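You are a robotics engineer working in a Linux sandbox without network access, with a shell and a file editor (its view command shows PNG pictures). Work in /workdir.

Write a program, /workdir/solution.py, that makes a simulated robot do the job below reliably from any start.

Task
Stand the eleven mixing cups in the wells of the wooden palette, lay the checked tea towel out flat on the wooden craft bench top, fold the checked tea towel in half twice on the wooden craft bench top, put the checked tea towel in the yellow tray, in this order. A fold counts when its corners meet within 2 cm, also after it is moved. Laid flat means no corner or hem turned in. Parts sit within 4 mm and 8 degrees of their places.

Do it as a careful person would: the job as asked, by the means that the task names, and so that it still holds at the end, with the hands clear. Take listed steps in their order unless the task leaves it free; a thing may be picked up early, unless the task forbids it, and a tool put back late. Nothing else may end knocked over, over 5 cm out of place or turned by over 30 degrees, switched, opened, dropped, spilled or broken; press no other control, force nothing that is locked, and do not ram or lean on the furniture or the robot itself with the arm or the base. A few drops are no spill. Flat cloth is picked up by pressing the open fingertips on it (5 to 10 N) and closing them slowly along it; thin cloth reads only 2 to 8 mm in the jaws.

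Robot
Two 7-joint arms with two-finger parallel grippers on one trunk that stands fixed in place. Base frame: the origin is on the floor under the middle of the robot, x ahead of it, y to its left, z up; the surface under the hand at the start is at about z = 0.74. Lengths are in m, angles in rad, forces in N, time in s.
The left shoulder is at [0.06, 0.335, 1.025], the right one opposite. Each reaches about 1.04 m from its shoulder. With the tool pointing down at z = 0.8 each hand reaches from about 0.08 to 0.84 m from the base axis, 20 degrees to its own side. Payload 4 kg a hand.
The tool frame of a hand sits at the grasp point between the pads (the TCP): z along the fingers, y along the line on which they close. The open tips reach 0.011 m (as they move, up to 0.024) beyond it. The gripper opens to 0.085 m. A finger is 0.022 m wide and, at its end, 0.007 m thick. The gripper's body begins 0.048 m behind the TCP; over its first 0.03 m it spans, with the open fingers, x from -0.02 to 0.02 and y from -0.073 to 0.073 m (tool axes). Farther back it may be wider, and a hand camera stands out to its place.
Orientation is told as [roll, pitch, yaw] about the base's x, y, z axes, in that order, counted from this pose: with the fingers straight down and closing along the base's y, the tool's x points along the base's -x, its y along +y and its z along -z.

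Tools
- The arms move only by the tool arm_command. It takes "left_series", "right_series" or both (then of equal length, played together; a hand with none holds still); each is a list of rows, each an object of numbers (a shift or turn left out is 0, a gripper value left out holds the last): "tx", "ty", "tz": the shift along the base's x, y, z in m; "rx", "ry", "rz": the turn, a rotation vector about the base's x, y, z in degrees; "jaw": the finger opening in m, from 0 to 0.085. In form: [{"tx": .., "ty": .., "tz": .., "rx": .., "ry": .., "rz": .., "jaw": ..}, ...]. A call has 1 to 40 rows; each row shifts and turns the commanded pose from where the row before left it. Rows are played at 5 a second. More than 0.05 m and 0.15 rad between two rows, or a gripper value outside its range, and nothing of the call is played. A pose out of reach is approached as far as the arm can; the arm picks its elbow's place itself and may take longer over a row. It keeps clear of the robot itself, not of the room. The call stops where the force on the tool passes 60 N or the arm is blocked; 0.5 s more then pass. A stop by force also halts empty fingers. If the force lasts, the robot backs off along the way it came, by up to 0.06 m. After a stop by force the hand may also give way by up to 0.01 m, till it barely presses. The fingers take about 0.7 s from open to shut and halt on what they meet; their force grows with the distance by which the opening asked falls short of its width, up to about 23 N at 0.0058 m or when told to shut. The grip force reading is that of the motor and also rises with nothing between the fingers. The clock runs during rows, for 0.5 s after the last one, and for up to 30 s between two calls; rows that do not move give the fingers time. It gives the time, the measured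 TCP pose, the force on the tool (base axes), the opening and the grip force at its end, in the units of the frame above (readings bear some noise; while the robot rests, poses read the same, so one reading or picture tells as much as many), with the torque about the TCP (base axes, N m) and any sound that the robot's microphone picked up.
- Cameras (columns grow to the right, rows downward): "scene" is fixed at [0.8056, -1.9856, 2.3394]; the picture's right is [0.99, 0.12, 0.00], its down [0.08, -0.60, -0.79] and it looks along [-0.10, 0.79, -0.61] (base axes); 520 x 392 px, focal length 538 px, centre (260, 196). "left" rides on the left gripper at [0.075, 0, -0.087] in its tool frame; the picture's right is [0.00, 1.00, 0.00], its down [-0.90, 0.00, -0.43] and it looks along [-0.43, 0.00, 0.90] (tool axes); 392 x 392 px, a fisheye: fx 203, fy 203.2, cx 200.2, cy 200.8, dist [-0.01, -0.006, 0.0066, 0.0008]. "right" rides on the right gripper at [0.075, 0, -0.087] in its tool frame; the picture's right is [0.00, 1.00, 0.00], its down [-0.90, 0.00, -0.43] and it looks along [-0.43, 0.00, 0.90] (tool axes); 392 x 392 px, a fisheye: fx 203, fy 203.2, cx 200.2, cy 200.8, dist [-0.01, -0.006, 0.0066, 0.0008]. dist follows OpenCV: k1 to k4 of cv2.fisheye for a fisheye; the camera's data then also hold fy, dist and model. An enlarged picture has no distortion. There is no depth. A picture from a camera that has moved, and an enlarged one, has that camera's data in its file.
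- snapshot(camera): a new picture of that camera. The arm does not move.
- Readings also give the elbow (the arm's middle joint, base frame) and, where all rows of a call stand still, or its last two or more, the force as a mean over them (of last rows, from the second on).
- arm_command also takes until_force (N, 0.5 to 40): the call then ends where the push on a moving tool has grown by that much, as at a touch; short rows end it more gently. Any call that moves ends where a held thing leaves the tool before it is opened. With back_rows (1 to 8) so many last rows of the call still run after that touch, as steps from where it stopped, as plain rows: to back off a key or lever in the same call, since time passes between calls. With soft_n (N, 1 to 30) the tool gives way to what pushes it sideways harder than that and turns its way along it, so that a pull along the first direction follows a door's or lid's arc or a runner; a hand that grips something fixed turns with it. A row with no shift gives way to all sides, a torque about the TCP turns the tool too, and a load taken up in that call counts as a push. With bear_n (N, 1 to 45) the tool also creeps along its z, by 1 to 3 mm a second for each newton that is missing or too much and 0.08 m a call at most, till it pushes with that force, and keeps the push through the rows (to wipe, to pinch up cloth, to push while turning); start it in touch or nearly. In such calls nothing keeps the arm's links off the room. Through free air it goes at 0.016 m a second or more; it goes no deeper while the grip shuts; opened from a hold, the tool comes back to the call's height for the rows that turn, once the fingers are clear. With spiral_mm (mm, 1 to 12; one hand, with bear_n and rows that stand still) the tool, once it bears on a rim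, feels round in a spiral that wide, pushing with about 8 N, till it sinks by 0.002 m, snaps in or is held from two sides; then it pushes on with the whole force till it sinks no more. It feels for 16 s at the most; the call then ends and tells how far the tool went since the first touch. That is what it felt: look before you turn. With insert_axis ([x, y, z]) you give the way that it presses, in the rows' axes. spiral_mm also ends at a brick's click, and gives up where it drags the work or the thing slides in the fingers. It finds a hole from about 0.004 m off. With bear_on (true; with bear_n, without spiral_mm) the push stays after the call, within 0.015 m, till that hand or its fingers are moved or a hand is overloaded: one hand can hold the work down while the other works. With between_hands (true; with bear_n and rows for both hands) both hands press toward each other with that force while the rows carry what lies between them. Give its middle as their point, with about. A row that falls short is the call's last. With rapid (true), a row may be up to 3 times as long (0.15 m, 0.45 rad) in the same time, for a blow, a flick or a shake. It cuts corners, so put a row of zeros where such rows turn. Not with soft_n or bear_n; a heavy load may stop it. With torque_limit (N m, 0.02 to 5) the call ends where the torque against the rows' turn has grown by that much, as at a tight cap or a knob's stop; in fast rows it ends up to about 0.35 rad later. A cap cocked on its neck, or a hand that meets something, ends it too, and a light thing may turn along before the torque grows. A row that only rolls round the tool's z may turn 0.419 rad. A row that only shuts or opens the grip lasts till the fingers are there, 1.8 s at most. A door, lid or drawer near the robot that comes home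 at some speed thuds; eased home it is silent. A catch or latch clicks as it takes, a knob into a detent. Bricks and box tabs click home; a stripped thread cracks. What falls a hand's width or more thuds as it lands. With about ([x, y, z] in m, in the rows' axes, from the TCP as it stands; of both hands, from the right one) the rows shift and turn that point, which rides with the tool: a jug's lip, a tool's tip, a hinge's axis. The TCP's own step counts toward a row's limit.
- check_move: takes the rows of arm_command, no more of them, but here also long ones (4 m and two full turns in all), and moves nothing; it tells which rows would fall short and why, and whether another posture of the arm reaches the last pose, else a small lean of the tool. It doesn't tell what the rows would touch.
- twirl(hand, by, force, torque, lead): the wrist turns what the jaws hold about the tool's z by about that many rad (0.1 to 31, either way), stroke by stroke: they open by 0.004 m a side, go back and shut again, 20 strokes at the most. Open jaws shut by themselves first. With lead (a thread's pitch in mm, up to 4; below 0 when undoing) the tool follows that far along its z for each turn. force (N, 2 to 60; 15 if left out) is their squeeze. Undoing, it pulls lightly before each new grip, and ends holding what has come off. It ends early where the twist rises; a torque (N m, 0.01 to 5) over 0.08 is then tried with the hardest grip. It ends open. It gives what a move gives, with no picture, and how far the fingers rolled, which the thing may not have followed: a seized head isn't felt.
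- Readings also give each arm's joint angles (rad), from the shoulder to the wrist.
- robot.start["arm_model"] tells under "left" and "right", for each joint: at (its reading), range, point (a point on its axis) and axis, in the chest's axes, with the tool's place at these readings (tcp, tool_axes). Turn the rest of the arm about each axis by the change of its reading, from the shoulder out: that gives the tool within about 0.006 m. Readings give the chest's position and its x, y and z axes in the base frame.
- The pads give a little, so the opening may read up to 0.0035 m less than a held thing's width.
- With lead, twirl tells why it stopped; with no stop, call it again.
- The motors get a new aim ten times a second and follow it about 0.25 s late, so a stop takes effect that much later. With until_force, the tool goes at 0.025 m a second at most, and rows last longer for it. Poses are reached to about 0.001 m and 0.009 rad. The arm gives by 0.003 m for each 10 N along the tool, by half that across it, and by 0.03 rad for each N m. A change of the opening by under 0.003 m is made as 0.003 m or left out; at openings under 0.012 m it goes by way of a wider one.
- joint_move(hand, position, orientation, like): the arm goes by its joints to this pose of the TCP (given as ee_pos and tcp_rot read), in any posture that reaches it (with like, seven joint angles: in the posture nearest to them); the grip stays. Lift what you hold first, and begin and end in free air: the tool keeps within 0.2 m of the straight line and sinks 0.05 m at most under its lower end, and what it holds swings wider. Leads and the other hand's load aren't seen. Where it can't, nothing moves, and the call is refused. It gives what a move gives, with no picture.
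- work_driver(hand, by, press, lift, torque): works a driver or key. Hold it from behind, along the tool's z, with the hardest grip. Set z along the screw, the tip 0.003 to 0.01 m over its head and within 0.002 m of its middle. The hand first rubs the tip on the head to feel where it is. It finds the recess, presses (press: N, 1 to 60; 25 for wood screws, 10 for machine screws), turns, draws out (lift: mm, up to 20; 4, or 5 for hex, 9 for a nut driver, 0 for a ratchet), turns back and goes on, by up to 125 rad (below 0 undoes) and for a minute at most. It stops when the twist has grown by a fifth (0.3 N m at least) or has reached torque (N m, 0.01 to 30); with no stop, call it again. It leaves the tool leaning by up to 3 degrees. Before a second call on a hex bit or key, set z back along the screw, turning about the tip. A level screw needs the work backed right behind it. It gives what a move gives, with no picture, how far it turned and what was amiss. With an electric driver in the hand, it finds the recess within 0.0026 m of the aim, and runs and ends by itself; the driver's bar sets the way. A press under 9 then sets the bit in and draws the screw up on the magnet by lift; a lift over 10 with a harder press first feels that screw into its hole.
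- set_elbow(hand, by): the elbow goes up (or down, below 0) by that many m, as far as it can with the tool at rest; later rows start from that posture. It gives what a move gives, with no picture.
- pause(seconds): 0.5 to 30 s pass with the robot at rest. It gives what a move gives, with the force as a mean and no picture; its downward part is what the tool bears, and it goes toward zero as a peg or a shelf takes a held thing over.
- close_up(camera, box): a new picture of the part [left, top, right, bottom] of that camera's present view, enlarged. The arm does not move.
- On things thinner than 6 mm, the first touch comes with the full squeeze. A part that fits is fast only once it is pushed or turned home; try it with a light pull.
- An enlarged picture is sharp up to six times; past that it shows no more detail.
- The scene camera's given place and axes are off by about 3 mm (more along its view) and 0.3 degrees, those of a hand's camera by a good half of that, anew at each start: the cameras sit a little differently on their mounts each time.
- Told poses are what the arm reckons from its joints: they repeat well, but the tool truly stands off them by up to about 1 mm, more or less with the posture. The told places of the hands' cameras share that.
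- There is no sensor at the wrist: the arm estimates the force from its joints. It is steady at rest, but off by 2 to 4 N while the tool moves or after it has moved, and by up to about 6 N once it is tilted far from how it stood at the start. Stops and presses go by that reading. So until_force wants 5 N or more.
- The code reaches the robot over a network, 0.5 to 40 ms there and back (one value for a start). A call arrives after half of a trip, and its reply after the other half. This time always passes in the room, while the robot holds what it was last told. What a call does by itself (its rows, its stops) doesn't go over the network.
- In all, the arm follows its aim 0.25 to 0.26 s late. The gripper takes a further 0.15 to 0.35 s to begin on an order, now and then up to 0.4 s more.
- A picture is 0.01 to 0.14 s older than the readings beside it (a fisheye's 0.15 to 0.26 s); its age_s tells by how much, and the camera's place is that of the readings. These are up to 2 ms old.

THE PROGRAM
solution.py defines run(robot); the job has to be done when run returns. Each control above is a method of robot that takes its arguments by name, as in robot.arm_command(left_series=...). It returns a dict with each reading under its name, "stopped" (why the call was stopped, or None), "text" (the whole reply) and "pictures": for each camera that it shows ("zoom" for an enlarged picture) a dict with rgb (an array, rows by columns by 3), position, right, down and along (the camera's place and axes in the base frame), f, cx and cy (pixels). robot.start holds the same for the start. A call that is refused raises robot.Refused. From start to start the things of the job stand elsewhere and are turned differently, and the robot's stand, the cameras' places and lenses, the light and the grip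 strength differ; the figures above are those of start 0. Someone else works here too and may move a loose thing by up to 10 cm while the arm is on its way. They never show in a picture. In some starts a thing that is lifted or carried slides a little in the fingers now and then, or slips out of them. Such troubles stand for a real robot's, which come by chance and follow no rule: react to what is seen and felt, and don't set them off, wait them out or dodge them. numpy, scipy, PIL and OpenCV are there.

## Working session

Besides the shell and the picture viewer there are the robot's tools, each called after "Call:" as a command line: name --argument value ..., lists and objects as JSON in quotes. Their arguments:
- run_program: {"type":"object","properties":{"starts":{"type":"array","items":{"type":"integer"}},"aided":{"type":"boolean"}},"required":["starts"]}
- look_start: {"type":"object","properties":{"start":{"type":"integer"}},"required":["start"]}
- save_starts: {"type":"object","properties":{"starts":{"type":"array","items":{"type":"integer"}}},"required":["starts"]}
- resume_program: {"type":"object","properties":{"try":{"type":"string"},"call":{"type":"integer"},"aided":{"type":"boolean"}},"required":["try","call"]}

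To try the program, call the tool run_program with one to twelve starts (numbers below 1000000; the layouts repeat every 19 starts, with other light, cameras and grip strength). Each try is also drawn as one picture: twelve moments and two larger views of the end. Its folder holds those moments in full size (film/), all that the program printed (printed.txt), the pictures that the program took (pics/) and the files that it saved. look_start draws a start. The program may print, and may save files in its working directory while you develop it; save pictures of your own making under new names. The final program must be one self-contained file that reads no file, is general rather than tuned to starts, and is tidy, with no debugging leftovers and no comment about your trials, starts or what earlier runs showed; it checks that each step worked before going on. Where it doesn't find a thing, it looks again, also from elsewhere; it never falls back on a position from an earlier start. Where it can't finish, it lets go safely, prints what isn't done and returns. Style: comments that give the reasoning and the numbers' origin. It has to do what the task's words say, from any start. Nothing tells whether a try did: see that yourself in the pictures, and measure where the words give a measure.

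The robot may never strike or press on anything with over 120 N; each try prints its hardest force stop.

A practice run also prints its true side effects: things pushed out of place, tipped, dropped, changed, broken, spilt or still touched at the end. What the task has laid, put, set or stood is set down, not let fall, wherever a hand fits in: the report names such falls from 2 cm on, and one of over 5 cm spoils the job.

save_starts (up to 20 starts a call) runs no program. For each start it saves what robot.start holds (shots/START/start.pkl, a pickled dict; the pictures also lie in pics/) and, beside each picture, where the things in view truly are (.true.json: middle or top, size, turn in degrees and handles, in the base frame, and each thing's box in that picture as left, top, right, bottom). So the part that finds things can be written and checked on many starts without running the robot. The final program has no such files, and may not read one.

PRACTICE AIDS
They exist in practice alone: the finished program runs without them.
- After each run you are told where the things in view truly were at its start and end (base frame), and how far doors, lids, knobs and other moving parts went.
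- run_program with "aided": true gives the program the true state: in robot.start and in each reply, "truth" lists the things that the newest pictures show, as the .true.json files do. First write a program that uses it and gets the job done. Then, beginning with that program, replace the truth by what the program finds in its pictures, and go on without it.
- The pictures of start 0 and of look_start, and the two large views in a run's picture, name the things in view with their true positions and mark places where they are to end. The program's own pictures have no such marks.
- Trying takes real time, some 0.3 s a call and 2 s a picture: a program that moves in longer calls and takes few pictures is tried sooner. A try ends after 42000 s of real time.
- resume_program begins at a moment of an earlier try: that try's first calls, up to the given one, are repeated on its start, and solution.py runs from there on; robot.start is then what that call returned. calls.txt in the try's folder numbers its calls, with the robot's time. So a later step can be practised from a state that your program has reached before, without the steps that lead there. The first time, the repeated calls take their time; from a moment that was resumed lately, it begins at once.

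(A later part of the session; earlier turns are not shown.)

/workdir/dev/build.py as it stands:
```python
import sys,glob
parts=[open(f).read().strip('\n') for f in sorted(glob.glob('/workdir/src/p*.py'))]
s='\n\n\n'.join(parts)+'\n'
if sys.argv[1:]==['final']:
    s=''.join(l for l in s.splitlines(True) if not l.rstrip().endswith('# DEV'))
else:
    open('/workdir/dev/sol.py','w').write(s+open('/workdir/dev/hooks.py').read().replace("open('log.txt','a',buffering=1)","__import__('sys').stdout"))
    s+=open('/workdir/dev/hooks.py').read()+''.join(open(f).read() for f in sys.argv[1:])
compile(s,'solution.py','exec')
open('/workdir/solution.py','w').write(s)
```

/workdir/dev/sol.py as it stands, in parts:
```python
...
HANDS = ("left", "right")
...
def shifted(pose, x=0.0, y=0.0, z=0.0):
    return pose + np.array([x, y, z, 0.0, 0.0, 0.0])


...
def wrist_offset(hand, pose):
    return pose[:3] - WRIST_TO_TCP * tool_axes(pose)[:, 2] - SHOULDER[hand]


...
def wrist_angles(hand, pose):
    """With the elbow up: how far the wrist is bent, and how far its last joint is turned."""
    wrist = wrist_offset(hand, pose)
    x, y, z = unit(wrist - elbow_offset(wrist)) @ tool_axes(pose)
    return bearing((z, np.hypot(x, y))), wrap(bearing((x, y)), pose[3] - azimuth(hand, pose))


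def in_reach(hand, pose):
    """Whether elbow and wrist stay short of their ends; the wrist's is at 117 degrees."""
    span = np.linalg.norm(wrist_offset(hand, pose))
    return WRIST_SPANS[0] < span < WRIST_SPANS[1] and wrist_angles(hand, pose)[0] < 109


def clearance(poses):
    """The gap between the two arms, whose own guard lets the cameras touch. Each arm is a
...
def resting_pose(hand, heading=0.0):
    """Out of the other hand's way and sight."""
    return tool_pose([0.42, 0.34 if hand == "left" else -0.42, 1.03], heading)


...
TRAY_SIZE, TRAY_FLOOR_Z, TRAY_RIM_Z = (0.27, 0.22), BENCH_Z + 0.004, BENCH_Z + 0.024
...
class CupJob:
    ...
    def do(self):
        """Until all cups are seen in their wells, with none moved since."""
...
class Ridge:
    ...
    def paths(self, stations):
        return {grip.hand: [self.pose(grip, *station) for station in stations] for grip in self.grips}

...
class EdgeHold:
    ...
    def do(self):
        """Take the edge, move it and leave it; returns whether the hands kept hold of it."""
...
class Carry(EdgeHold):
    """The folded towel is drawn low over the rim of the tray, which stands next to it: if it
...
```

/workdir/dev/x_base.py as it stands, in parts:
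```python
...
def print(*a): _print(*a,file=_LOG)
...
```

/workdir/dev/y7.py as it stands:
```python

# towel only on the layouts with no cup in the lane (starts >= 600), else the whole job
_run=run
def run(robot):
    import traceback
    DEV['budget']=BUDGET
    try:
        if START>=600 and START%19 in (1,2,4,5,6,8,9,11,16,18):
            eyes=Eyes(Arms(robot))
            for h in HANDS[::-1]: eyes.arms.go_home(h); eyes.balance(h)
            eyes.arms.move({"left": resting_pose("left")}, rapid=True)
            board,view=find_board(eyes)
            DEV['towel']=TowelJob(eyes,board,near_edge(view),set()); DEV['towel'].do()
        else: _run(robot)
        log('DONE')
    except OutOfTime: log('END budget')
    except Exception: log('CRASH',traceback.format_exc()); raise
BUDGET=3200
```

```bash
cd /workdir && cat src/p6* dev/hooks.py
```

```text
# ----------------------------------------------------------------------------------------
# Seeing the towel
#
# It measures 8 x 6 checks. A pink stripe runs along two sides of every check, and stripes
# are red where they cross. So one corner has a stripe along both its hems, the opposite
# one along neither, and the other two along one hem each.
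# ----------------------------------------------------------------------------------------

CHECK, STRIPE = 0.0488, 0.0145
TOWEL_LENGTH, TOWEL_WIDTH = 8 * CHECK, 6 * CHECK
TOWEL_DIAGONAL = np.hypot(TOWEL_LENGTH, TOWEL_WIDTH)
LAYER = 0.002
CLOTH_Z = BENCH_Z + LAYER
# The pattern's misfit is 0.06 to 0.13 at a flat corner and up to 0.2 at a wavy one. Where a
# fold only looks like a corner, it is 0.22 or more.
REAL_MISFIT = 0.21
INNER_GAIN = 0.01  # in the second fold the outer layer goes that much further round


def stripe_at(distance):
    """1 on a stripe and 0 off it, at this distance from a striped hem; blurred like a picture."""
    off_middle = np.abs(wrap(distance - STRIPE / 2, period=CHECK))
    return np.clip(0.5 + (STRIPE / 2 - off_middle) / 0.004, 0.0, 1.0)


@dataclass
class Corner:
    """A point that juts out of the towel's outline."""
    point: np.ndarray
    hems: np.ndarray  # unit vectors along its two sides
    stripes: tuple    # for each, 1 if it sets out across a stripe, and -1 if across white
    misfit: float     # how unlike a real, flat corner it looks

    @property
    def real(self):
        return self.misfit < REAL_MISFIT

    @property
    def inward(self):
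        return unit(self.hems.sum(axis=0))

    def facing(self, point):
        """The same corner, with that hem first which leads towards a point."""
        order = 1 if (self.hems[0] - self.hems[1]) @ (point - self.point) > 0 else -1
        return Corner(self.point, self.hems[::order], self.stripes[::order], self.misfit)


@dataclass
class Hem:
    """A stretch of hem by which the towel can be lifted."""
    ends: tuple  # as corners that face each other; the first one is real
    length: float

    @property
    def flat(self):
        return self.ends[1].real


class TowelView(TopView):
    """A top view with the towel picked out."""

    def __init__(self, pictures, low, high, edge_x, z=CLOTH_Z):
        super().__init__(pictures, low, high, z, 0.001)
        usable = self.seen & (self.xy[..., 0] > edge_x)
        usable &= self.brightness > np.median(self.brightness[usable]) - 0.95  # no grippers
        # Wood is no more red than yellow; the squares are by 0.8, or by 0.5 when blurred.
        squares = opened(usable & (self.redness - self.yellowness > 0.35), 2)
        if self.area(squares) < STRIPE ** 2:
            raise OutOfSight("the towel is not in sight")
        # The cloth next to the red squares shows what its colours are in this light.
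        beside = usable & (cv2.dilate(squares.astype(np.uint8), disc(12)) > 0)
        beside &= ~squares
        cloth_level = np.percentile(self.yellowness[beside], 35)
        paleness = np.clip((cloth_level + 0.145 - self.yellowness) / 0.12, 0.0, 1.0)
        pale = usable & (paleness > 0.5)
        pale &= self.redness > np.percentile(self.redness[beside & pale], 15) - 0.17  # not green
        pale = opened(pale | squares, 2)
        self.cloth = ndimage.binary_fill_holes(largest_part(closed(pale, 2), squares))
        self.bare = usable & (paleness < 0.5)
        self.cover = cv2.GaussianBlur(np.float32(~self.bare | self.cloth), (0, 0), 1.5)
        # 0 for white, 1 for pink and 2 for red: the number of stripes at each place.
        white = np.percentile(self.redness[self.cloth], 25)
        self.stripes = np.interp(self.redness - white, [0.0, 0.165, 0.8], [0, 1, 2])
        self.edge = self.outline(self.cloth)
        self.centre = self.xy[self.cloth].mean(axis=0)
        self.cut_off = self.sample(ndimage.distance_transform_edt(self.seen), self.edge) < 6

    @cached_property
    def corners(self):
        """The sharp points of the outline, those most like a real corner first."""
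        edge = ndimage.gaussian_filter1d(self.edge, 2.0, axis=0, mode="wrap")
        ahead, behind = np.roll(edge, -18, axis=0) - edge, np.roll(edge, 18, axis=0) - edge
        angles = np.degrees(np.arctan2(cross(ahead.T, behind.T), (ahead * behind).sum(axis=1)))
        angles %= 360
        sharpest = angles == ndimage.minimum_filter1d(angles, 25, mode="wrap")
        sharpest &= ~self.cut_off
        found = [self.match_corner(edge[i], bearing(ahead[i]), bearing(ahead[i]) + angles[i])
                 for i in np.flatnonzero(sharpest & (angles < max(135, angles.min() + 15)))]
        if not found:
            raise OutOfSight("no tip of the towel shows")
        return sorted(found, key=lambda corner: corner.misfit)

    def shortfall(self, point):
        """How near the outline comes to a point."""
        return np.linalg.norm(self.edge - point, axis=1).min()

    def tip_height(self, corner, other):
        """How high a corner's tip stands over the plane, by its parallax between this view and another."""
        reaches, slants = [], []
        for view in self, other:
            offsets = view.edge - corner.point
            offsets = offsets[np.linalg.norm(offsets, axis=1) < 0.04]
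            if len(offsets) < 3:
                raise OutOfSight("a corner of the towel does not show")
            reaches.append(np.sort(offsets @ -corner.inward)[-3:].mean())
            slants.append((view.eye[:2] - corner.point) @ corner.inward / (view.eye[2] - view.z))
        return np.diff(reaches).item() / np.diff(slants).item()

    def match_pattern(self, guess, u, v, depth, phase=0.0):
        """Fit a patch of the pattern, and any bare bench beside it, near a guess. Its points
        lie u and v along the guess's hems, and `depth` inside the cloth's edge."""
        on_cloth, by_hem = depth > 0.002, (depth < 0.01) & (u + v < 0.045) & (depth.min() < 0)
        cover = np.clip(0.5 + depth[by_hem] / 0.004, 0.0, 1.0)
        pattern = stripe_at(guess.stripes[0] * (u + phase)) + stripe_at(guess.stripes[1] * v)

        def placed(fit):
            hems = direction([bearing(hem) for hem in guess.hems] + fit[2:4]).T
            return guess.point + fit[:2], hems

        def misfits(fit):
            point, hems = placed(fit)
            xy = point + (np.stack([u, v], axis=1) * (1 + fit[4:])) @ hems
            return np.concatenate([
                (self.sample(self.stripes, xy) - pattern)[on_cloth] / np.sqrt(on_cloth.sum()),
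                (self.sample(self.cover, xy[by_hem]) - cover) / np.sqrt(2 * by_hem.sum() + 1),
                # Cloth shears and wrinkles a little, but hardly stretches.
                [0.4 * hems[0] @ hems[1], *fit[4:]]])

        best = least_squares(misfits, np.zeros(6), x_scale=[0.002, 0.002, 4, 4, 0.05, 0.05],
                             max_nfev=20, ftol=1e-3)
        return Corner(*placed(best.x), guess.stripes, float(np.linalg.norm(best.fun)))

    def match_corner(self, point, first, second):
        """The kind of corner that best fits a point of the outline whose sides run at these
        bearings."""
        u, v = np.mgrid[-0.009:0.075:0.003, -0.009:0.075:0.003]
        u, v = u[u + v < 0.105], v[u + v < 0.105]
        square = direction((first + second) / 2 + np.array([-45, 45])).T
        corner = min((self.match_pattern(Corner(point, square, stripes, 0), u, v, np.minimum(u, v))
                      for stripes in itertools.product((1, -1), repeat=2)),
                     key=lambda match: match.misfit)
        # The pattern fits a corner whose very tip is turned in, but the outline stops short.
        corner.misfit += 15 * max(self.shortfall(corner.point) - 0.005, 0)
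        if not corner.real:
            corner.point, corner.hems = point, direction([first, second]).T
        return corner

    def follow_hem(self, corner):
        """Follow a real corner's first hem, half a check at a time, as far as the pattern fits,
        and yield the stretches that end beside the bare bench. If nothing lies across the hem,
        the one to the crumpled tip at its other end comes last."""
        u, v = (grid.ravel() for grid in np.mgrid[-0.058:-0.003:0.003, 0.003:0.058:0.003])
        length, stride = 1.5 * CHECK, CHECK / 2
        end = replace(corner, point=corner.point + length * corner.hems[0])
        while length < TOWEL_LENGTH - stride / 2:
            guess = replace(end, point=end.point + stride * end.hems[0])
            match = self.match_pattern(guess, u, v, v, length + stride)
            if match.misfit > 0.3 or np.linalg.norm(match.point - guess.point) > 0.008:
                break
            end, length = match, length + stride
            beside, within = [[-0.005, -0.01], [-0.03, -0.01]], [[-0.006, 0.006]]
            if end.real and self.is_bare(end.point + beside @ end.hems) \
                    and not self.is_bare(end.point + within @ end.hems):
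                yield Hem((corner, replace(end, hems=end.hems * [[-1], [1]])), length)
        for tip in self.corners:
            chord = tip.point - corner.point
            distance = np.linalg.norm(chord)
            if not tip.real and length < distance < TOWEL_LENGTH + 0.02 \
                    and chord @ corner.hems[0] > distance * np.cos(np.radians(14)):
                beside = np.linspace(corner.point, tip.point, 10) - 0.02 * corner.hems[1]
                if length > 0.6 * distance or self.is_bare(beside):
                    yield Hem((corner, tip), distance)

    @cached_property
    def box(self):
        return Rectangle.around(self.edge)

    def square_corner(self, *signs):
        """Where two sides meet if the towel lies square to the base; the signs of x and y tell
        which corner. The sides are taken 3 cm from it, because its tip may be round."""
        inner = max(self.box.corners, key=lambda corner: corner @ signs) - 0.03 * np.array(signs)
        offsets = (self.edge - inner) * signs
        bands = [self.edge[(offsets[:, axis] > 0) & (np.abs(offsets[:, 1 - axis]) < 0.012), axis]
                 for axis in (0, 1)]
        if min(map(len, bands)) < 10:
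            raise OutOfSight("a corner of the towel does not show")
        return np.array([np.median(band) for band in bands])

    @cached_property
    def outer_corners(self):
        """The corners nearest to those of the box: near right, far right, far left, near left."""
        points = sorted(self.box.corners, key=lambda point: bearing(point - self.box.centre))
        return [min(self.corners, key=lambda corner, point=point: np.linalg.norm(corner.point - point))
                for point in points]

    @property
    def share(self):
        """How much of the towel's area it covers."""
        return self.area(self.cloth) / (TOWEL_LENGTH * TOWEL_WIDTH)

    @property
    def is_open(self):
        """Whether no more than a small corner can be turned in."""
        return bool(self.share > 0.967)

    def is_bare(self, points):
        return self.sample(self.cover, points).mean() < 0.25

    def is_whole(self, hem):
        end = hem.ends[1]
        return hem.flat and self.is_bare(end.point + [[-0.01, 0.01], [-0.01, 0.03]] @ end.hems)

    @cached_property
    def hems(self):
        """The best first: a whole hem, else the longest; a crumpled end counts against it."""
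        def merit(hem):
            quality = 1 + 2 * self.is_whole(hem) - sum(end.misfit for end in hem.ends)
            return hem.length + CHECK * hem.flat * quality

        found = [hem for corner in self.corners if corner.real for along in corner.hems
                 for hem in self.follow_hem(corner.facing(corner.point + along))]
        return sorted(found, key=merit, reverse=True)


@dataclass
class TopLayer:
    """The uppermost layer of the flat or folded towel. A place on it is counted from one of its
    corners, along the long hem and along the short one."""
    view: TowelView
    axes: np.ndarray
    stripes: np.ndarray  # as those of a corner
    size: np.ndarray

    @classmethod
    def of_flat(cls, view):
        corner = min(view.outer_corners, key=lambda corner: corner.misfit)
        axes = view.box.axes * np.sign(view.box.axes @ (view.centre - corner.point))[:, None]
        stripes = corner.facing(corner.point + axes[0]).stripes
        return cls(view, axes, np.array(stripes), np.array([TOWEL_LENGTH, TOWEL_WIDTH]))

    def seen_in(self, view):
        """The same layer in a new view, with its corner at the far right."""
        left = view.box.leftward[0]
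        return replace(self, view=view, axes=np.array([direction(bearing(left) + 90), left]))

    def find(self, place):
        """Where a place lies, by the phase of the stripes in the check around it. The outline
        alone would be misled by wrinkles, and by lower layers that stick out."""
        view = self.view
        guess = view.centre + (place - self.size / 2) @ self.axes
        local = (view.xy[view.cloth] - guess) @ self.axes.T
        weights = view.stripes[view.cloth] * (np.abs(local).max(axis=1) < CHECK / 2)
        wave = weights @ np.exp(2j * np.pi * (local + place - self.stripes * STRIPE / 2) / CHECK)
        return guess + np.angle(wave) / (2 * np.pi) * CHECK @ self.axes

    @cached_property
    def frame(self):
        """The affine map that best takes places to points: its two axes, and its origin."""
        places = np.array(list(itertools.product(
            *(np.linspace(0.04, side - 0.04, round(side / CHECK)) for side in self.size))))
        return np.linalg.lstsq(at_height(places, 1), [self.find(place) for place in places], rcond=None)[0]

    @property
    def shear(self):
        """How far the weave is pulled out of square. Folded about a short line of the pattern,
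        the towel's lower half ends that much to the left of the upper one, as seen from the fold."""
        along, across, _ = self.frame
        return -TOWEL_LENGTH * along @ across * np.sign(cross(along, across))

    @property
    def corner(self):
        return Corner(self.frame[2], self.axes, tuple(self.stripes), 0.0)

    def outline(self):
        """That of all layers, as places on this one."""
        return (self.view.edge - self.frame[2]) @ np.linalg.inv(self.frame[:2])

    def least_gap(self):
        """How near the four corners of the once folded towel can come in the second fold. A
        lower layer that lies askew or is longer shows in the outline. One that is shorter has
        the missing length in a bulge at the fold, there and back."""
        u, v = self.outline().T
        by_hem = (u > 0.005) & (u < 0.04)
        sides = [np.median(v[by_hem & (side * (v - TOWEL_WIDTH / 2) > 0)]) for side in (-1, 1)]
        skew = sum(sides) - TOWEL_WIDTH
        longer = max(-np.median(u[(np.abs(v - across) < 0.02) & (u < 0.1)])
                     for across in (0.035, TOWEL_WIDTH - 0.035))
        shorter = 2 * (u.max() - self.size[0] - LAYER)
        log('  strip longer', round(longer * 1000, 1), 'shorter', round(shorter * 1000, 1), 'skew', round(skew * 1000, 1))  # DEV
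        return max(shorter, np.hypot(longer, max(abs(skew), abs(skew - INNER_GAIN))))

    def corner_gap(self, height):
        """How far apart the four corners of the twice folded towel lie. The longer layers show
        in the outline. The lowest one may be shorter and hidden, but its corner is the mirror
        image of the top one in the second fold. The top one is at a height over it."""
        outline = self.outline()
        u, v = outline.T
        # A corner ends 1 to 2 mm short of where its hems would meet.
        top, longest = 0.0015 + np.array([(0, 0), (u[v < 0.04].min(), v[u < 0.04].min())])
        jutting = outline[np.argmin(outline @ direction([22, 45, 68]), axis=0)]
        on_fold = (v > 0.75 * self.size[1]) & (u > 0.015) & (u < 0.15)
        slope, width = np.polyfit(u[on_fold], v[on_fold], 1)
        mirrored = slope * TOWEL_WIDTH, 2 * width - TOWEL_WIDTH + 0.007  # the loop takes that up
        lowest = np.clip(mirrored, longest, (max(u.max() - self.size[0], longest[0]), np.inf))
        points = np.vstack([at_height(top, height), at_height(jutting, 1.5 * LAYER), at_height(lowest, 0)])
        log('  layers', (points[:, :2] * 1000).round().tolist())  # DEV
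        return np.linalg.norm(points[:, None] - points, axis=-1).max()

    def fills_its_size(self):
        """Layers that miss each other by 2 cm make the towel 1 cm larger if they lie in line,
        and widen the box around it if they lie askew."""
        view = self.view
        sides = np.sqrt(12 * np.linalg.eigvalsh(np.cov(view.xy[view.cloth].T)))  # of a rectangle
        body, box = sides - sorted(self.size), np.sort(view.box.size) - sorted(self.size)
        dev_gap(view, body, box)  # DEV
        return np.abs(body).max() < 0.009 and box.max() < 0.022
# ---- dev hooks ----
import time as _time, pickle as _pickle
_T0=_time.time(); _LOG=open('log.txt','a',buffering=1); DEV=dict(t=0,calls=0,truth=[],n=0)
np.set_printoptions(precision=4,suppress=True,linewidth=200,legacy='1.25')
def log(*a):
    print(f"[{DEV['calls']} {DEV['t']:.0f}s {_time.time()-_T0:.0f}r]",*[round(x,4) if isinstance(x,float) else x for x in a],file=_LOG)
def dev_call(c,args,r):
    DEV['calls']+=1; DEV['t']=r.get('t',DEV['t'])
    if r.get('truth'): DEV['truth']=r['truth']
    x=[f'{k}: {v}' for k,v in r.items() if 'out of reach' in k or 'fall short' in k or 'sound' in k or 'hear' in k]
    if r.get('left_elbow',[0,0])[1]>max(DEV.get('el',0)+0.02,0.40): DEV['el']=r['left_elbow'][1]; log('  ELBOW y',DEV['el'])
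    if r['stopped'] or x and c!='set_elbow': log('  !!',c,(r['stopped'] or '')[:110],*[s[:200] for s in x])
def true_thing(name):
    return next((t for t in DEV['truth'] if name in t['name']),None)
def log_towel(tag=''):
    t=true_thing('tea towel')
    if t: log('  TRUE',tag,t['own_corners'],t['lies_open'],t['top_z'])
def dump(tag,**data):
    DEV['n']+=1; _pickle.dump(dict(data,truth=DEV['truth']),open(f"d{DEV['n']:03d}_{tag}.pkl",'wb'))
def show(tag,view,lines=(),texts=()):
    DEV['n']+=1; im=view.rgb[...,::-1].copy()
    px=lambda p: np.round((np.asarray(p)[...,:2]-view.low)[...,::-1]/view.cell).astype(np.int32)
    for pts,col in lines: cv2.polylines(im,[px(pts)],False,col,1,cv2.LINE_AA)
    for p,s in texts:
        for col,th in(((0,0,0),3),((255,255,255),1)): cv2.putText(im,s,tuple(int(v) for v in np.minimum(px(p)+4,[im.shape[1]-8*len(s),im.shape[0]-3])),0,0.45,col,th)
    cv2.imwrite(f"v{DEV['n']:03d}_{tag}_{DEV['calls']}.jpg",im)
def scene_shot(arms,p,r=0.3):
    try: scene_shot_(arms,p,r)
    except Exception as e: log('no scene shot',repr(e)[:60])
def scene_shot_(arms,p,r=0.3):
    if 'sc' not in DEV: DEV['sc']=arms.robot.start['pictures'].get('scene') or arms.call('snapshot',camera='scene')['pictures']['scene']
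    c=DEV['sc']; u,v=project(c,p); w=c['f']*r/camera_coordinates(c,p)[2]
    rep=arms.call('close_up',camera='scene',box=[float(x) for x in(max(0,u-w*1.3),max(0,v-w),min(520,u+w*1.3),min(392,v+w))])
    DEV['n']+=1; cv2.imwrite(f"v{DEV['n']:03d}_scene_{DEV['calls']}.jpg",rep['pictures']['zoom']['rgb'][...,::-1])
def hand_shot(arms,h,tag,box=(110,130,290,310)):
    rep=arms.call('close_up',camera=h,box=np.clip(box,0,392).tolist())
    DEV['n']+=1; cv2.imwrite(f"v{DEV['n']:03d}_{tag}_{DEV['calls']}.jpg",rep['pictures']['zoom']['rgb'][...,::-1])
def dev_towel(view,pictures,lane,tag='towel'):
    dump(tag,pictures=pictures,low=view.low,high=view.xy[-1,-1],edge_x=lane.edge_x); DEV['n']-=1
    C=view.corners; t=true_thing('tea towel')
    L=[([k.point+0.02*k.hems[0],k.point,k.point+0.02*k.hems[1]],(0,160,0) if k.real else (0,255,255)) for k in C]
    L+=[([e.point+0.006*e.hems[1] for e in h.ends],(255,128,0)) for h in view.hems]
    if t: L+=[([np.array(q[:2])+0.004*direction(a) for a in range(0,361,45)],(255,0,0)) for q in t['own_corners']]
    show(tag,view,L,[(k.point,f'{k.stripes.count(1)}:{k.misfit:.2f}') for k in C if k.misfit<0.45])
    log('look',[(k.point.round(3).tolist(),k.stripes.count(1),round(k.misfit,2)) for k in C if k.misfit<0.45],'hems',list({(id(h.ends[0])):round(h.length/CHECK,1) for h in view.hems[::-1]}.values())); log_towel()
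import os as _os
START=int(__import__('re').findall(r'start(\d+)',_os.getcwd())[0]) if 'start' in _os.getcwd() else -1
RNG=np.random.default_rng(abs(START))
class OutOfTime(Exception): pass
def dev_budget():
    if _time.time()-_T0>DEV.get('budget',1e9): raise OutOfTime()
def true_cups(): return [t for t in DEV['truth'] if 'mixing' in t['name']]
def dev_true_cup(cup):
    T=sorted(true_cups(),key=lambda t:np.linalg.norm(t['centre']-cup.centre))
    if T: log('  ERR',((cup.centre-T[0]['centre'])*1000).round(1),round(cup.tilt),T[0]['tilt'])
def dev_gap(view,body,box):
    t=true_thing('tea towel'); g=None
    if t:
        C=np.array(t['own_corners']); D=np.linalg.norm(C[:,None]-C,axis=-1)*1000; g=np.sort(D[np.triu_indices(4,1)]).round()[[0,1] if view.share>0.4 else [0,2,5]]
    log('RESULT',g,'share',round(view.share,3),'body',(body*1000).round(),'box',(box*1000).round())
def dev_cups_result(eyes,cups):
    if not DEV['truth']: return log('CUPS done')
    eyes.snapshot('right'); tp=true_thing('palette')
    W=well_centres(Rectangle(np.array(tp['centre'][:2]),tp['yaw'],PALETTE_SIZE) if tp else cups.palette); T=true_cups()
    log('CUPS',len(T),bool(tp),max(np.linalg.norm(t['centre'][:2]-W,axis=1).min() for t in T),sorted({t['centre'][2] for t in T}),max(t['tilt'] for t in T))
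def both_shots(arms,tag):
    for h in HANDS: hand_shot(arms,h,tag,(100,120,300,320))
    log_towel(tag)
OPT=dict(depth=[0.04,0.05])
def dev_choice(k):
    o=OPT[k]; v=o[RNG.integers(len(o))]
    if len(o)>1: log('  VARIANT',k,v)
    return v
def dev_tips(view,heights):
    t=true_thing('tea towel'); z=None
    if t:
        C=np.array(t['own_corners']); z=[round(1000*C[np.argmin(np.linalg.norm(C[:,:2]-c.point,axis=1)),2]-741) for c in view.outer_corners]
    log('  TIPS',(1000*np.array(heights)).round(1),z)
```

```bash
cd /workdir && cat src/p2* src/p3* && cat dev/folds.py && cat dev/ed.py
```

```text
# ----------------------------------------------------------------------------------------
# Cameras and top views
# ----------------------------------------------------------------------------------------

WOOD_COLOUR = np.array([0.10, 0.18])  # the bench's redness and yellowness, if grey has none


def camera_coordinates(picture, points):
    offset = np.asarray(points, float) - picture["position"]
    return offset @ picture["right"], offset @ picture["down"], offset @ picture["along"]


def project(picture, points):
    """Pixel (column, row) of points in the base frame."""
    x, y, z = camera_coordinates(picture, points)
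    if picture.get("model") == "fisheye":
        radius = np.hypot(x, y) + 1e-12
        angle = np.arctan2(radius, z)
        scale = angle * np.polyval([*picture["dist"][::-1], 1.0], angle ** 2) / radius
    else:
        scale = 1.0 / np.maximum(z, 1e-6)
    return np.stack([picture["cx"] + picture["f"] * x * scale,
                     picture["cy"] + picture.get("fy", picture["f"]) * y * scale], axis=-1)


def along_ray(eye, points, z):
    """Where the lines of sight to these points pass a height."""
    return eye + (points - eye) * (eye[2] - z) / (eye[2] - points[..., 2:])


def colours(rgb, cast, blur=0.8):
    """Redness log(R/G), yellowness log(G/B) and log brightness. Ratios are the same in sun
    and shade, and a camera's colour cast only adds a constant to them."""
    logs = np.log(cv2.GaussianBlur(rgb.astype(np.float32), (0, 0), blur) + 4.0)
    ratios = -np.diff(logs) - np.float32(cast)
    return ratios[..., 0], ratios[..., 1], logs.max(axis=-1)


def disc(radius):
    size = 2 * max(1, round(radius)) + 1
    return cv2.getStructuringElement(cv2.MORPH_ELLIPSE, (size, size))


def opened(mask, radius):
    return cv2.morphologyEx(mask.astype(np.uint8), cv2.MORPH_OPEN, disc(radius)) > 0


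def closed(mask, radius):
    return cv2.morphologyEx(mask.astype(np.uint8), cv2.MORPH_CLOSE, disc(radius)) > 0


def largest_part(mask, weight=None):
    """The connected part of a mask that is biggest, or that holds most of `weight`."""
    labels, count = ndimage.label(mask)
    sizes = ndimage.sum(mask if weight is None else weight, labels, range(1, count + 1))
    return labels == 1 + np.argmax(sizes) if count else mask


class TopView:
    """Hand camera pictures projected onto a level plane: rows run along x, columns along y.
    Where pictures overlap, the later one wins."""

    def __init__(self, pictures, low, high, z, cell):
        self.low, self.z, self.cell = np.asarray(low, float), z, cell
        self.eye = np.asarray(pictures[-1]["position"])
        axes = [np.arange(a, b, cell) for a, b in zip(low, high)]
        self.xy = np.stack(np.meshgrid(*axes, indexing="ij"), axis=-1)
        points = at_height(self.xy, z)
        self.rgb = np.zeros(points.shape, np.uint8)
        self.seen = np.zeros(points.shape[:2], bool)
        for picture in pictures:
            pixels = project(picture, points).astype(np.float32)
            x, y, along = camera_coordinates(picture, points)
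            # The hand's own fingers begin 7 degrees below the lens axis, and the fisheye's
            # image circle ends 59 degrees from it.
            good = (y < 0.12 * along) & (np.hypot(x, y) < 1.65 * along)
            good &= np.all((pixels >= 0) & (pixels <= picture["rgb"].shape[0] - 1), axis=-1)
            self.rgb[good] = cv2.remap(picture["rgb"], pixels, None, cv2.INTER_LINEAR)[good]
            self.seen |= good
        self.redness, self.yellowness, self.brightness = colours(self.rgb, pictures[-1]["cast"])

    def sample(self, layer, xy):
        """A layer's values at points of the plane."""
        index = np.moveaxis((np.asarray(xy) - self.low) / self.cell, -1, 0)
        return ndimage.map_coordinates(layer, index, output=float, order=1, mode="nearest")

    def outline(self, mask):
        """The longest outline in a mask, counter-clockwise, a point for each cell."""
        contours, _ = cv2.findContours(mask.astype(np.uint8), cv2.RETR_EXTERNAL,
                                       cv2.CHAIN_APPROX_NONE)
        return self.low + self.cell * max(contours, key=len)[:, 0, ::-1]

    def area(self, mask):
        return np.count_nonzero(mask) * self.cell ** 2

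    def at_level(self, xy, z):
        """Where something that shows at a point of this plane is, if its height is z."""
        return along_ray(self.eye, at_height(xy, self.z), z)[..., :2]


class Eyes:
    """The hand cameras."""

    def __init__(self, arms):
        self.arms = arms
        self.mount_error = {hand: np.zeros(3) for hand in HANDS}  # in the tool frame
        self.cast = {hand: np.zeros(2) for hand in HANDS}
        self.last = {}  # each camera's last snapshot, and the pose that it was taken at

    def balance(self, hand):
        """Find the colour cast, of up to 0.1, while the hand looks down on the bench: most of
        what is a little red and yellow there is the bench itself."""
        x, y = self.arms.pose(hand)[:2]
        view = TopView([self.snapshot(hand)], (x - 0.05, y - 0.4), (x + 0.4, y + 0.4), BENCH_Z, 0.004)
        warm = view.seen & (view.redness > 0) & (view.yellowness > 0.1) & (view.yellowness < 0.45)
        self.cast[hand] += np.median([view.redness[warm], view.yellowness[warm]], axis=1) - WOOD_COLOUR
        log('cast', hand, self.cast[hand])  # DEV

    def corrected(self, hand, picture):
        error = tool_axes(self.arms.pose(hand)) @ self.mount_error[hand]
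        return dict(picture, position=np.asarray(picture["position"]) - error, cast=self.cast[hand])

    def snapshot(self, hand):
        self.arms.settle()
        picture = self.corrected(hand, self.arms.call("snapshot", camera=hand)["pictures"][hand])
        self.last[hand] = picture, self.arms.pose(hand)
        return picture

    def close_up(self, hand, low, high, z):
        """An enlarged picture of a level rectangle. The camera rides on the tool, so any
        earlier snapshot tells where in the present view that lies."""
        self.arms.settle()
        (picture, then), now = self.last[hand], self.arms.pose(hand)
        corners = at_height(list(itertools.product(*zip(low, high))), z)
        in_tool = (corners - now[:3]) @ tool_axes(now)
        pixels = project(picture, then[:3] + in_tool @ tool_axes(then).T)
        size = picture["rgb"].shape[0]
        first = np.clip(pixels.min(axis=0), 0, size - 20)
        last = np.clip(pixels.max(axis=0), first + 20, size)
        reply = self.arms.call("close_up", camera=hand, box=[*first.tolist(), *last.tolist()])
        return self.corrected(hand, reply["pictures"]["zoom"])

    def tiles(self, hand, low, high, z, count=2):
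        """Close-ups that cover a level rectangle in count x count parts."""
        size = np.subtract(high, low) / count
        return [self.close_up(hand, low + size * tile, low + size * tile + size, z)
                for tile in itertools.product(range(count), repeat=2)]


def viewing_pose(hand, xy, height, heading=0.0):
    """The pose with the camera this high above a point of the bench. With the fingers down
    it sees 31 degrees to either side along the heading, and far more across it."""
    return reaching_pose(hand, at_height(xy, BENCH_Z + height), heading, CAMERA_IN_TOOL)


def resting_pose(hand, heading=0.0):
    """Out of the other hand's way and sight."""
    return tool_pose([0.42, 0.34 if hand == "left" else -0.42, 1.03], heading)
# ----------------------------------------------------------------------------------------
# The bench, the green board and the tray. Their sizes are measured, their places are not
# known beforehand.
# ----------------------------------------------------------------------------------------

BOARD_SIZE, BOARD_Z = (0.35, 0.27), BENCH_Z + 0.011
TRAY_SIZE, TRAY_FLOOR_Z, TRAY_RIM_Z = (0.27, 0.22), BENCH_Z + 0.004, BENCH_Z + 0.024
TRAY_YELLOWNESS = 0.55  # the tray's is above 0.65, the woods' below 0.45 even in the shade


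@dataclass
class Rectangle:
    centre: np.ndarray
    angle: float  # of the long side
    size: tuple

    @classmethod
    def around(cls, points):
        centre, size, angle = cv2.minAreaRect(np.asarray(points, np.float32) * 1000)
        if size[0] < size[1]:
            size, angle = size[::-1], angle + 90
        return cls(np.array(centre) / 1000, wrap(angle, period=180), tuple(np.array(size) / 1000))

    @property
    def axes(self):
        return np.array([direction(self.angle), direction(self.angle + 90)])

    @property
    def corners(self):
        signs = np.array([[-1, -1], [1, -1], [1, 1], [-1, 1]])
        return self.centre + (signs * self.size / 2) @ self.axes

    @property
    def leftward(self):
        """Its axis that is nearest to the base's y, and its length along that."""
        side = np.argmax(np.abs(self.axes[:, 1]))
        return self.axes[side] * np.sign(self.axes[side, 1]), self.size[side]

    def outside(self, xy):
        """How far points lie beyond the sides; negative inside."""
        local = (np.asarray(xy)[..., :2] - self.centre) @ self.axes.T
        return np.max(np.abs(local) - np.array(self.size) / 2, axis=-1)


def board_mask(view):
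    """The board has a redness of -0.23, and everything else on the bench none or more."""
    green = opened(view.seen & (view.redness < -0.12) & (view.yellowness > 0.0), 1)
    return largest_part(closed(green, 0.02 / view.cell))


def tray_mask(view):
    yellow = view.seen & (view.yellowness > TRAY_YELLOWNESS) & (view.redness < 0.4)
    return ndimage.binary_fill_holes(largest_part(opened(yellow, 2)))


def find_rectangle(eyes, hand, name, mask_of, size, z, near=None):
    """Find a coloured rectangle of known size: look, move over what shows of it and look
    again until it shows whole. Where nothing shows, the hand searches its side of the bench."""
    side = SIDE[hand]
    search = [(0.48, 0.33 * side), (0.48, 0.05 * side), (0.62, 0.33 * side), (0.40, 0.45 * side)]
    spot = search.pop(0) if near is None else near
    for _ in range(8):
        eyes.arms.move({hand: viewing_pose(hand, spot, 0.43)}, jaw=JAW_MAX, rapid=True)
        view = TopView([eyes.snapshot(hand)], np.subtract(spot, (0.3, 0.45)),
                       np.add(spot, (0.3, 0.45)), z, 0.0015)
        mask = mask_of(view)
        if view.area(mask) > 0.1 * size[0] * size[1]:
            found = Rectangle.around(view.outline(mask))
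            log(name, found)  # DEV
            whole = np.abs(np.subtract(found.size, size)).max() < 0.02
            if whole and np.linalg.norm(found.centre - spot) < 0.06:
                return Rectangle(found.centre, found.angle, size), view
            if np.linalg.norm(found.centre - spot) > 0.01:
                spot = found.centre
                continue
        if not search:
            break
        spot = search.pop(0)
    raise Trouble(f"the {name} was not found")


def find_board(eyes, near=None):
    return find_rectangle(eyes, "right", "green board", board_mask, BOARD_SIZE, BOARD_Z, near)


def find_tray(eyes, near=None):
    return find_rectangle(eyes, "left", "yellow tray", tray_mask, TRAY_SIZE, TRAY_RIM_Z, near)


def near_edge(view):
    """The least x of the bench top in a view; the floor before it is grey."""
    wood = view.seen & (view.yellowness > WOOD_COLOUR[1] / 2) & (view.redness > 0.03)
    xy = view.at_level(view.xy[opened(wood, 0.006 / view.cell)], BENCH_Z)
    return np.percentile(xy[:, 0], 0.5)


def follow_tray(eyes, tray):
    """Where the tray is now, from as much of it as the left hand sees from where it stands:
    somebody may have moved it while the arm was on its way."""
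    view = TopView([eyes.snapshot("left")], tray.centre - 0.3, tray.centre + 0.3, TRAY_RIM_Z, 0.003)
    uncovered = view.seen & (view.yellowness > WOOD_COLOUR[1] - 0.05)
    xy, yellow = view.xy[uncovered], view.yellowness[uncovered] > TRAY_YELLOWNESS
    before = np.array([*tray.centre, tray.angle])

    def agreement(fit):
        inside = np.clip(0.5 - Rectangle(fit[:2], fit[2], TRAY_SIZE).outside(xy) / 0.01, 0, 1)
        # What the picture does not decide stays as it was.
        return -np.abs(inside - yellow).sum() - np.abs(fit - before) @ [1000, 1000, 2]

    fit = climb(agreement, before, [0.03, 0.03, 5])
    log('follow tray', fit - before)  # DEV
    return Rectangle(fit[:2], fit[2], TRAY_SIZE) if np.linalg.norm(fit[:2] - tray.centre) > 0.012 else tray


def wall_grip(tray):
    """The pose that holds the tray by the middle of its right-hand wall, which is 3 mm thick."""
    leftward, breadth = tray.leftward
    wall = tray.centre - (breadth / 2 - 0.002) * leftward
    return tool_pose(at_height(wall, TRAY_FLOOR_Z + 0.009), bearing(leftward) - 90, offset=SHUT_TIP)


def slide_tray(eyes, tray, goal):
    """Slide the tray on to the rectangle `goal`, and return where it is then seen."""
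    arms = eyes.arms
    for _ in range(5):
        grip = wall_grip(tray)
        if np.linalg.norm(tray.centre - goal.centre) < 0.012 and abs(grip - wall_grip(goal))[3] < 4:
            return tray
        arms.move({"left": shifted(grip, z=0.07)}, jaw=0.024, rapid=True)
        if follow_tray(eyes, tray) is tray:
            arms.move({"left": shifted(grip, z=0.02)})
            if arms.move({"left": grip}, until_force=10):
                arms.set_jaws(["left"], 0, 0, 0)
                if 0.001 < arms.opening("left") < 0.006:
                    arms.move({"left": wall_grip(goal)}, step=0.02)
                arms.set_jaws(["left"], 0.02)
        arms.shift(["left"], z=0.07)
        tray, _ = find_tray(eyes, goal.centre)
    raise Trouble("the tray did not slide to where it should")
# table of every fold attempt: true corner offsets after fold 1, fold 2, carry
import sys,glob,re,ast,numpy as np
run=sys.argv[1]; A=[]
for d in sorted(glob.glob(f'/workdir/runs/{run}_start*')):
    L=open(d+'/log.txt').read().replace('array','').splitlines(); C=None; a=None; tags={}
    for l in L:
        m=re.match(r'\[(\d+) (\d+)s (\d+)r\] (.*)',l)
        if not m: continue
        n,t,s=int(m[1]),int(m[2]),m[4]
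        q=re.search(r'TRUE (\w*) (\[\[.*\]\])',s)
        if q:
            C=np.array(ast.literal_eval(q[2]))*1000
            if a is not None and q[1]: a.setdefault('T'+q[1],[]).append(C)
            if a is not None and a.get('wait'): a[a.pop('wait')]=C
        if '== fold 1' in s: a=dict(start=d[-3:],dir=d,call=n,t=t,flat=C,f1=s,res=[],notes=[]); A.append(a)
        if a is None: continue
        if 'FLAT' in s or '== unravel' in s or '== by hem' in s or '== smooth' in s: a=None; continue
        if s.startswith('RESULT ['): a['res'].append((n,C,s))
        if 'RESULT est' in s: a.setdefault('est',[]).append(float(s.split()[-1]))
        if 'strip longer' in s: a['strip']=s
        if s.strip().startswith('corners ['): a['wait']='gripped'; a['op']=s
        if s.strip().startswith('over ['): a['wait']='over'; a['ov']=s
        if 'TROUBLE' in s or '!!' in s: a['notes'].append(s[:60])
        if 'VARIANT depth3' in s: a['depth']=s.split()[-1]
        if s.strip().startswith('ridge') and 'ridge' not in a: a['ridge']=s
def order(C):
    """indices: top-left, low-left, top-right, low-right from the hanging/strip state"""
    i=np.argsort(-C[:,1]); l,r=i[:2],i[2:]
    return l,r
if __name__=='__main__':
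  for a in A:
    if not a['res']: print(a['start'],a['call'],'no strip',a['notes'][:1]); continue
    C=a['res'][0][1]; l,r=order(C); H=a['Tcarried'][0]
    # the far one while hanging is on top
    tl,bl=l[np.argsort(-C[l,2]-0.01*H[l,0])]; tr=[k for k in r if abs(k-tl) in(1,3)][0]; br=[k for k in r if k!=tr][0]; a['idx']=tl,bl,tr,br
    f=lambda v:'(%3d %3d %2d)'%tuple(v)
    s=f"{a['start']} {a['call']:4d} {a['f1'][10:14]} hang L{f(H[bl]-H[tl])} R{f(H[br]-H[tr])} | low-top L{f(C[bl]-C[tl])} R{f(C[br]-C[tr])} {a.get('strip','')[8:]}"
    print(s)
    P=[x for x in a['res'] if 'share 0.2' in x[2] or 'share 0.3' in x[2]]
    if P:
        for tag,k in(('   packet',0),('   tray  ',2)):
            if len(P)>k:
                C=P[k][1]; D=np.linalg.norm(C[:,None]-C,axis=-1).max(); o=C[tr]
                print(f"       {tag} {P[k][0]:4d} gap {D:3.0f} est {a['est'][k]:4.1f}  1st{f(C[bl]-o)} 2nd{f(C[tl]-o)} 4th{f(C[br]-o)}",a.get('depth','') if k else a.get('op','')[9:],a['notes'] if not k and len(a['notes'])>1 else '')
def sub(f,*pairs):
    import glob
    f=glob.glob('/workdir/src/'+f+'*')[0] if not f.startswith('dev') else '/workdir/'+f; s=open(f).read()
    for a,b in zip(pairs[::2],pairs[1::2]):
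        if isinstance(a,tuple):
            assert s.count(a[0])==1,(f,a[0],s.count(a[0])); i=s.index(a[0]); j=s.index(a[1],i+1) if a[1] else len(s); s=s[:i]+b+s[j:]
        else:
            assert s.count(a)==1,(f,a,s.count(a)); s=s.replace(a,b)
    open(f,'w').write(s)
```

```bash
cd /workdir && cat > dev/t_path.py <<'EOF'
import sys; sys.path.insert(0,'/workdir/dev')
from sol import *
import types
class FA:
    def __init__(s): s.aim={'left':resting_pose('left',-90),'right':resting_pose('right',90)}; s.worst=[]
    def move(s,paths,**k):
        n=max(len(np.atleast_2d(p)) for p in paths.values())
        for i in range(n):
            a=dict(s.aim)
            for h,p in paths.items(): s.aim[h]=np.atleast_2d(p)[i]
            c=min(clearance({h:a[h]+t*(s.aim[h]-a[h]) for h in HANDS}) for t in np.linspace(0.1,1,10))
            print('   ',{h:(s.aim[h][:3].round(3).tolist(),int(in_reach(h,s.aim[h])),round(np.linalg.norm(wrist_offset(h,s.aim[h])),3),np.round(wrist_angles(h,s.aim[h])).tolist()) for h in paths},'clr',round(c,3))
    def shift(s,hands,x=0,y=0,z=0,**k): s.move({h:shifted(s.aim[h],x,y,z) for h in hands})
    def set_jaws(s,*a,**k): pass
    def raise_elbow(s,*a,**k): pass
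    def opening(s,h): return 0.005
    def force(s,h): return 0
import sol
sol.hand_shot=lambda *a,**k:None
for ymid in (-0.04,0.0):
  for x0 in (0.385,):
    print('== ymid',ymid)
    arms=FA(); 
    nl=np.array([x0,ymid+0.003]); fl=nl+(0.195,0)
    view=types.SimpleNamespace(square_corner=lambda a,b: nl if a<0 else fl, box=types.SimpleNamespace(centre=nl+(0.0975,-0.075)))
    tray=types.SimpleNamespace(centre=np.array([x0+0.0975,nl[1]+0.12+TRAY_SIZE[1]/2]))
    hands=types.SimpleNamespace(arms=arms,lane=types.SimpleNamespace(tray=tray),check_hold=lambda *a:None)
    Carry(hands,view).do()
    print(TRAY_SIZE, tray.centre)
EOF
python3 dev/build.py dev/y7.py && python3 dev/t_path.py
```

```text
== ymid -0.04
[0 0s 0r]   VARIANT depth 0.04
[0 0s 0r] == carry
    {'left': ([0.515, 0.014, 0.849], 1, 0.475, [45.0, -14.0]), 'right': ([0.371, -0.061, 0.832], 1, 0.311, [31.0, -60.0])} clr 0.114
    {'right': ([0.371, -0.061, 0.772], 1, 0.305, [33.0, -83.0])} clr 0.114
    {'right': ([0.387, -0.061, 0.772], 1, 0.312, [33.0, -81.0])} clr 0.107
    {'right': ([0.391, -0.061, 0.77], 1, 0.314, [33.0, -81.0])} clr 0.104
    {'right': ([0.396, -0.061, 0.767], 1, 0.316, [33.0, -81.0])} clr 0.1
    {'right': ([0.391, -0.061, 0.814], 1, 0.317, [30.0, -65.0])} clr 0.098
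[0 0s 0r]   loop 0.005
    {'left': ([0.462, 0.0, 0.807], 1, 0.437, [46.0, -9.0])} clr 0.051
    {'left': ([0.436, -0.028, 0.779], 1, 0.421, [43.0, -17.0])} clr 0.02
    {'left': ([0.432, -0.074, 0.779], 1, 0.436, [41.0, -13.0])} clr -0.004
[0 0s 0r]   in 0 0
    {'left': ([0.471, -0.071, 0.78], 1, 0.446, [45.0, -49.0]), 'right': ([0.391, -0.061, 0.797], 1, 0.315, [31.0, -72.0])} clr -0.002
    {'left': ([0.523, -0.072, 0.778], 1, 0.496, [46.0, -44.0])} clr 0.03
    {'left': ([0.554, -0.073, 0.777], 1, 0.525, [47.0, -48.0])} clr 0.078
    {'left': ([0.554, -0.073, 0.777], 1, 0.525, [47.0, -48.0])} clr 0.105
    {'left': ([0.554, -0.069, 0.774], 1, 0.524, [47.0, -49.0])} clr 0.105
    {'left': ([0.554, -0.065, 0.77], 1, 0.523, [47.0, -49.0])} clr 0.106
    {'left': ([0.554, -0.062, 0.767], 1, 0.522, [48.0, -50.0])} clr 0.108
    {'left': ([0.554, -0.059, 0.763], 1, 0.522, [48.0, -51.0])} clr 0.109
[0 0s 0r]   corners [0.005, 0.005]
    {'left': ([0.554, -0.048, 0.788], 1, 0.536, [40.0, -22.0]), 'right': ([0.4, -0.046, 0.793], 1, 0.332, [31.0, -68.0])} clr 0.095
    {'left': ([0.555, -0.011, 0.815], 1, 0.569, [47.0, 16.0]), 'right': ([0.402, -0.001, 0.819], 1, 0.388, [28.0, -34.0])} clr 0.088
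    {'left': ([0.558, 0.14, 0.814], 1, 0.544, [50.0, 21.0]), 'right': ([0.407, 0.156, 0.819], 1, 0.542, [42.0, -2.0])} clr 0.074
[0 0s 0r]   drawn [0.005, 0.005] [0, 0]
    {'left': ([0.56, 0.196, 0.794], 1, 0.541, [51.0, 29.0]), 'right': ([0.413, 0.216, 0.8], 1, 0.619, [53.0, 17.0])} clr 0.05
    {'left': ([0.56, 0.214, 0.784], 1, 0.542, [52.0, 34.0]), 'right': ([0.415, 0.236, 0.788], 1, 0.649, [59.0, 23.0])} clr 0.046
    {'left': ([0.56, 0.254, 0.809], 1, 0.532, [53.0, 30.0]), 'right': ([0.38, 0.236, 0.81], 1, 0.636, [59.0, 20.0])} clr 0.041
    {'left': ([0.56, 0.274, 0.874], 1, 0.54, [60.0, 25.0]), 'right': ([0.365, 0.236, 0.878], 1, 0.644, [67.0, 20.0])} clr 0.025
    {'right': ([0.365, 0.036, 0.928], 1, 0.494, [52.0, 28.0])} clr 0.031
(0.27, 0.22) [0.4825 0.193 ]
== ymid 0.0
[0 0s 0r]   VARIANT depth 0.05
[0 0s 0r] == carry
    {'left': ([0.515, 0.054, 0.849], 1, 0.467, [47.0, -17.0]), 'right': ([0.371, -0.021, 0.832], 1, 0.347, [32.0, -52.0])} clr 0.114
    {'right': ([0.371, -0.021, 0.772], 1, 0.341, [32.0, -72.0])} clr 0.114
    {'right': ([0.387, -0.021, 0.772], 1, 0.348, [32.0, -70.0])} clr 0.107
    {'right': ([0.391, -0.021, 0.77], 1, 0.349, [32.0, -70.0])} clr 0.104
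    {'right': ([0.396, -0.021, 0.767], 1, 0.352, [31.0, -71.0])} clr 0.1
    {'right': ([0.391, -0.021, 0.814], 1, 0.352, [31.0, -56.0])} clr 0.098
[0 0s 0r]   loop 0.005
    {'left': ([0.462, 0.04, 0.807], 1, 0.428, [47.0, -11.0])} clr 0.051
    {'left': ([0.436, 0.012, 0.779], 1, 0.409, [45.0, -20.0])} clr 0.02
    {'left': ([0.432, -0.034, 0.779], 1, 0.42, [43.0, -17.0])} clr -0.004
[0 0s 0r]   in 0 0
    {'left': ([0.47, -0.034, 0.78], 1, 0.434, [47.0, -52.0]), 'right': ([0.391, -0.021, 0.797], 1, 0.351, [31.0, -62.0])} clr -0.002
    {'left': ([0.523, -0.042, 0.778], 1, 0.486, [48.0, -46.0])} clr 0.028
    {'left': ([0.554, -0.043, 0.777], 1, 0.516, [49.0, -50.0])} clr 0.077
    {'left': ([0.554, -0.043, 0.777], 1, 0.516, [49.0, -50.0])} clr 0.104
    {'left': ([0.554, -0.039, 0.774], 1, 0.515, [49.0, -51.0])} clr 0.104
    {'left': ([0.554, -0.035, 0.77], 1, 0.514, [49.0, -52.0])} clr 0.105
    {'left': ([0.554, -0.032, 0.767], 1, 0.514, [49.0, -52.0])} clr 0.106
    {'left': ([0.554, -0.029, 0.763], 1, 0.514, [49.0, -53.0])} clr 0.107
[0 0s 0r]   corners [0.005, 0.005]
    {'left': ([0.554, -0.018, 0.788], 1, 0.525, [41.0, -25.0]), 'right': ([0.4, -0.006, 0.793], 1, 0.367, [31.0, -58.0])} clr 0.094
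    {'left': ([0.555, 0.019, 0.815], 1, 0.556, [46.0, 13.0]), 'right': ([0.402, 0.039, 0.819], 1, 0.423, [31.0, -27.0])} clr 0.088
    {'left': ([0.558, 0.17, 0.814], 1, 0.534, [49.0, 18.0]), 'right': ([0.407, 0.196, 0.819], 1, 0.578, [47.0, 1.0])} clr 0.054
[0 0s 0r]   drawn [0.005, 0.005] [0, 0]
    {'left': ([0.56, 0.226, 0.794], 1, 0.531, [49.0, 27.0]), 'right': ([0.413, 0.256, 0.8], 1, 0.655, [59.0, 17.0])} clr 0.041
    {'left': ([0.56, 0.244, 0.784], 1, 0.532, [50.0, 32.0]), 'right': ([0.415, 0.276, 0.788], 1, 0.685, [67.0, 23.0])} clr 0.041
    {'left': ([0.56, 0.284, 0.809], 1, 0.524, [51.0, 27.0]), 'right': ([0.38, 0.276, 0.81], 1, 0.673, [66.0, 20.0])} clr 0.031
    {'left': ([0.56, 0.304, 0.874], 1, 0.533, [59.0, 22.0]), 'right': ([0.365, 0.276, 0.878], 1, 0.679, [74.0, 20.0])} clr 0.015
    {'right': ([0.365, 0.076, 0.928], 1, 0.525, [55.0, 26.0])} clr 0.02
(0.27, 0.22) [0.4825 0.233 ]
```

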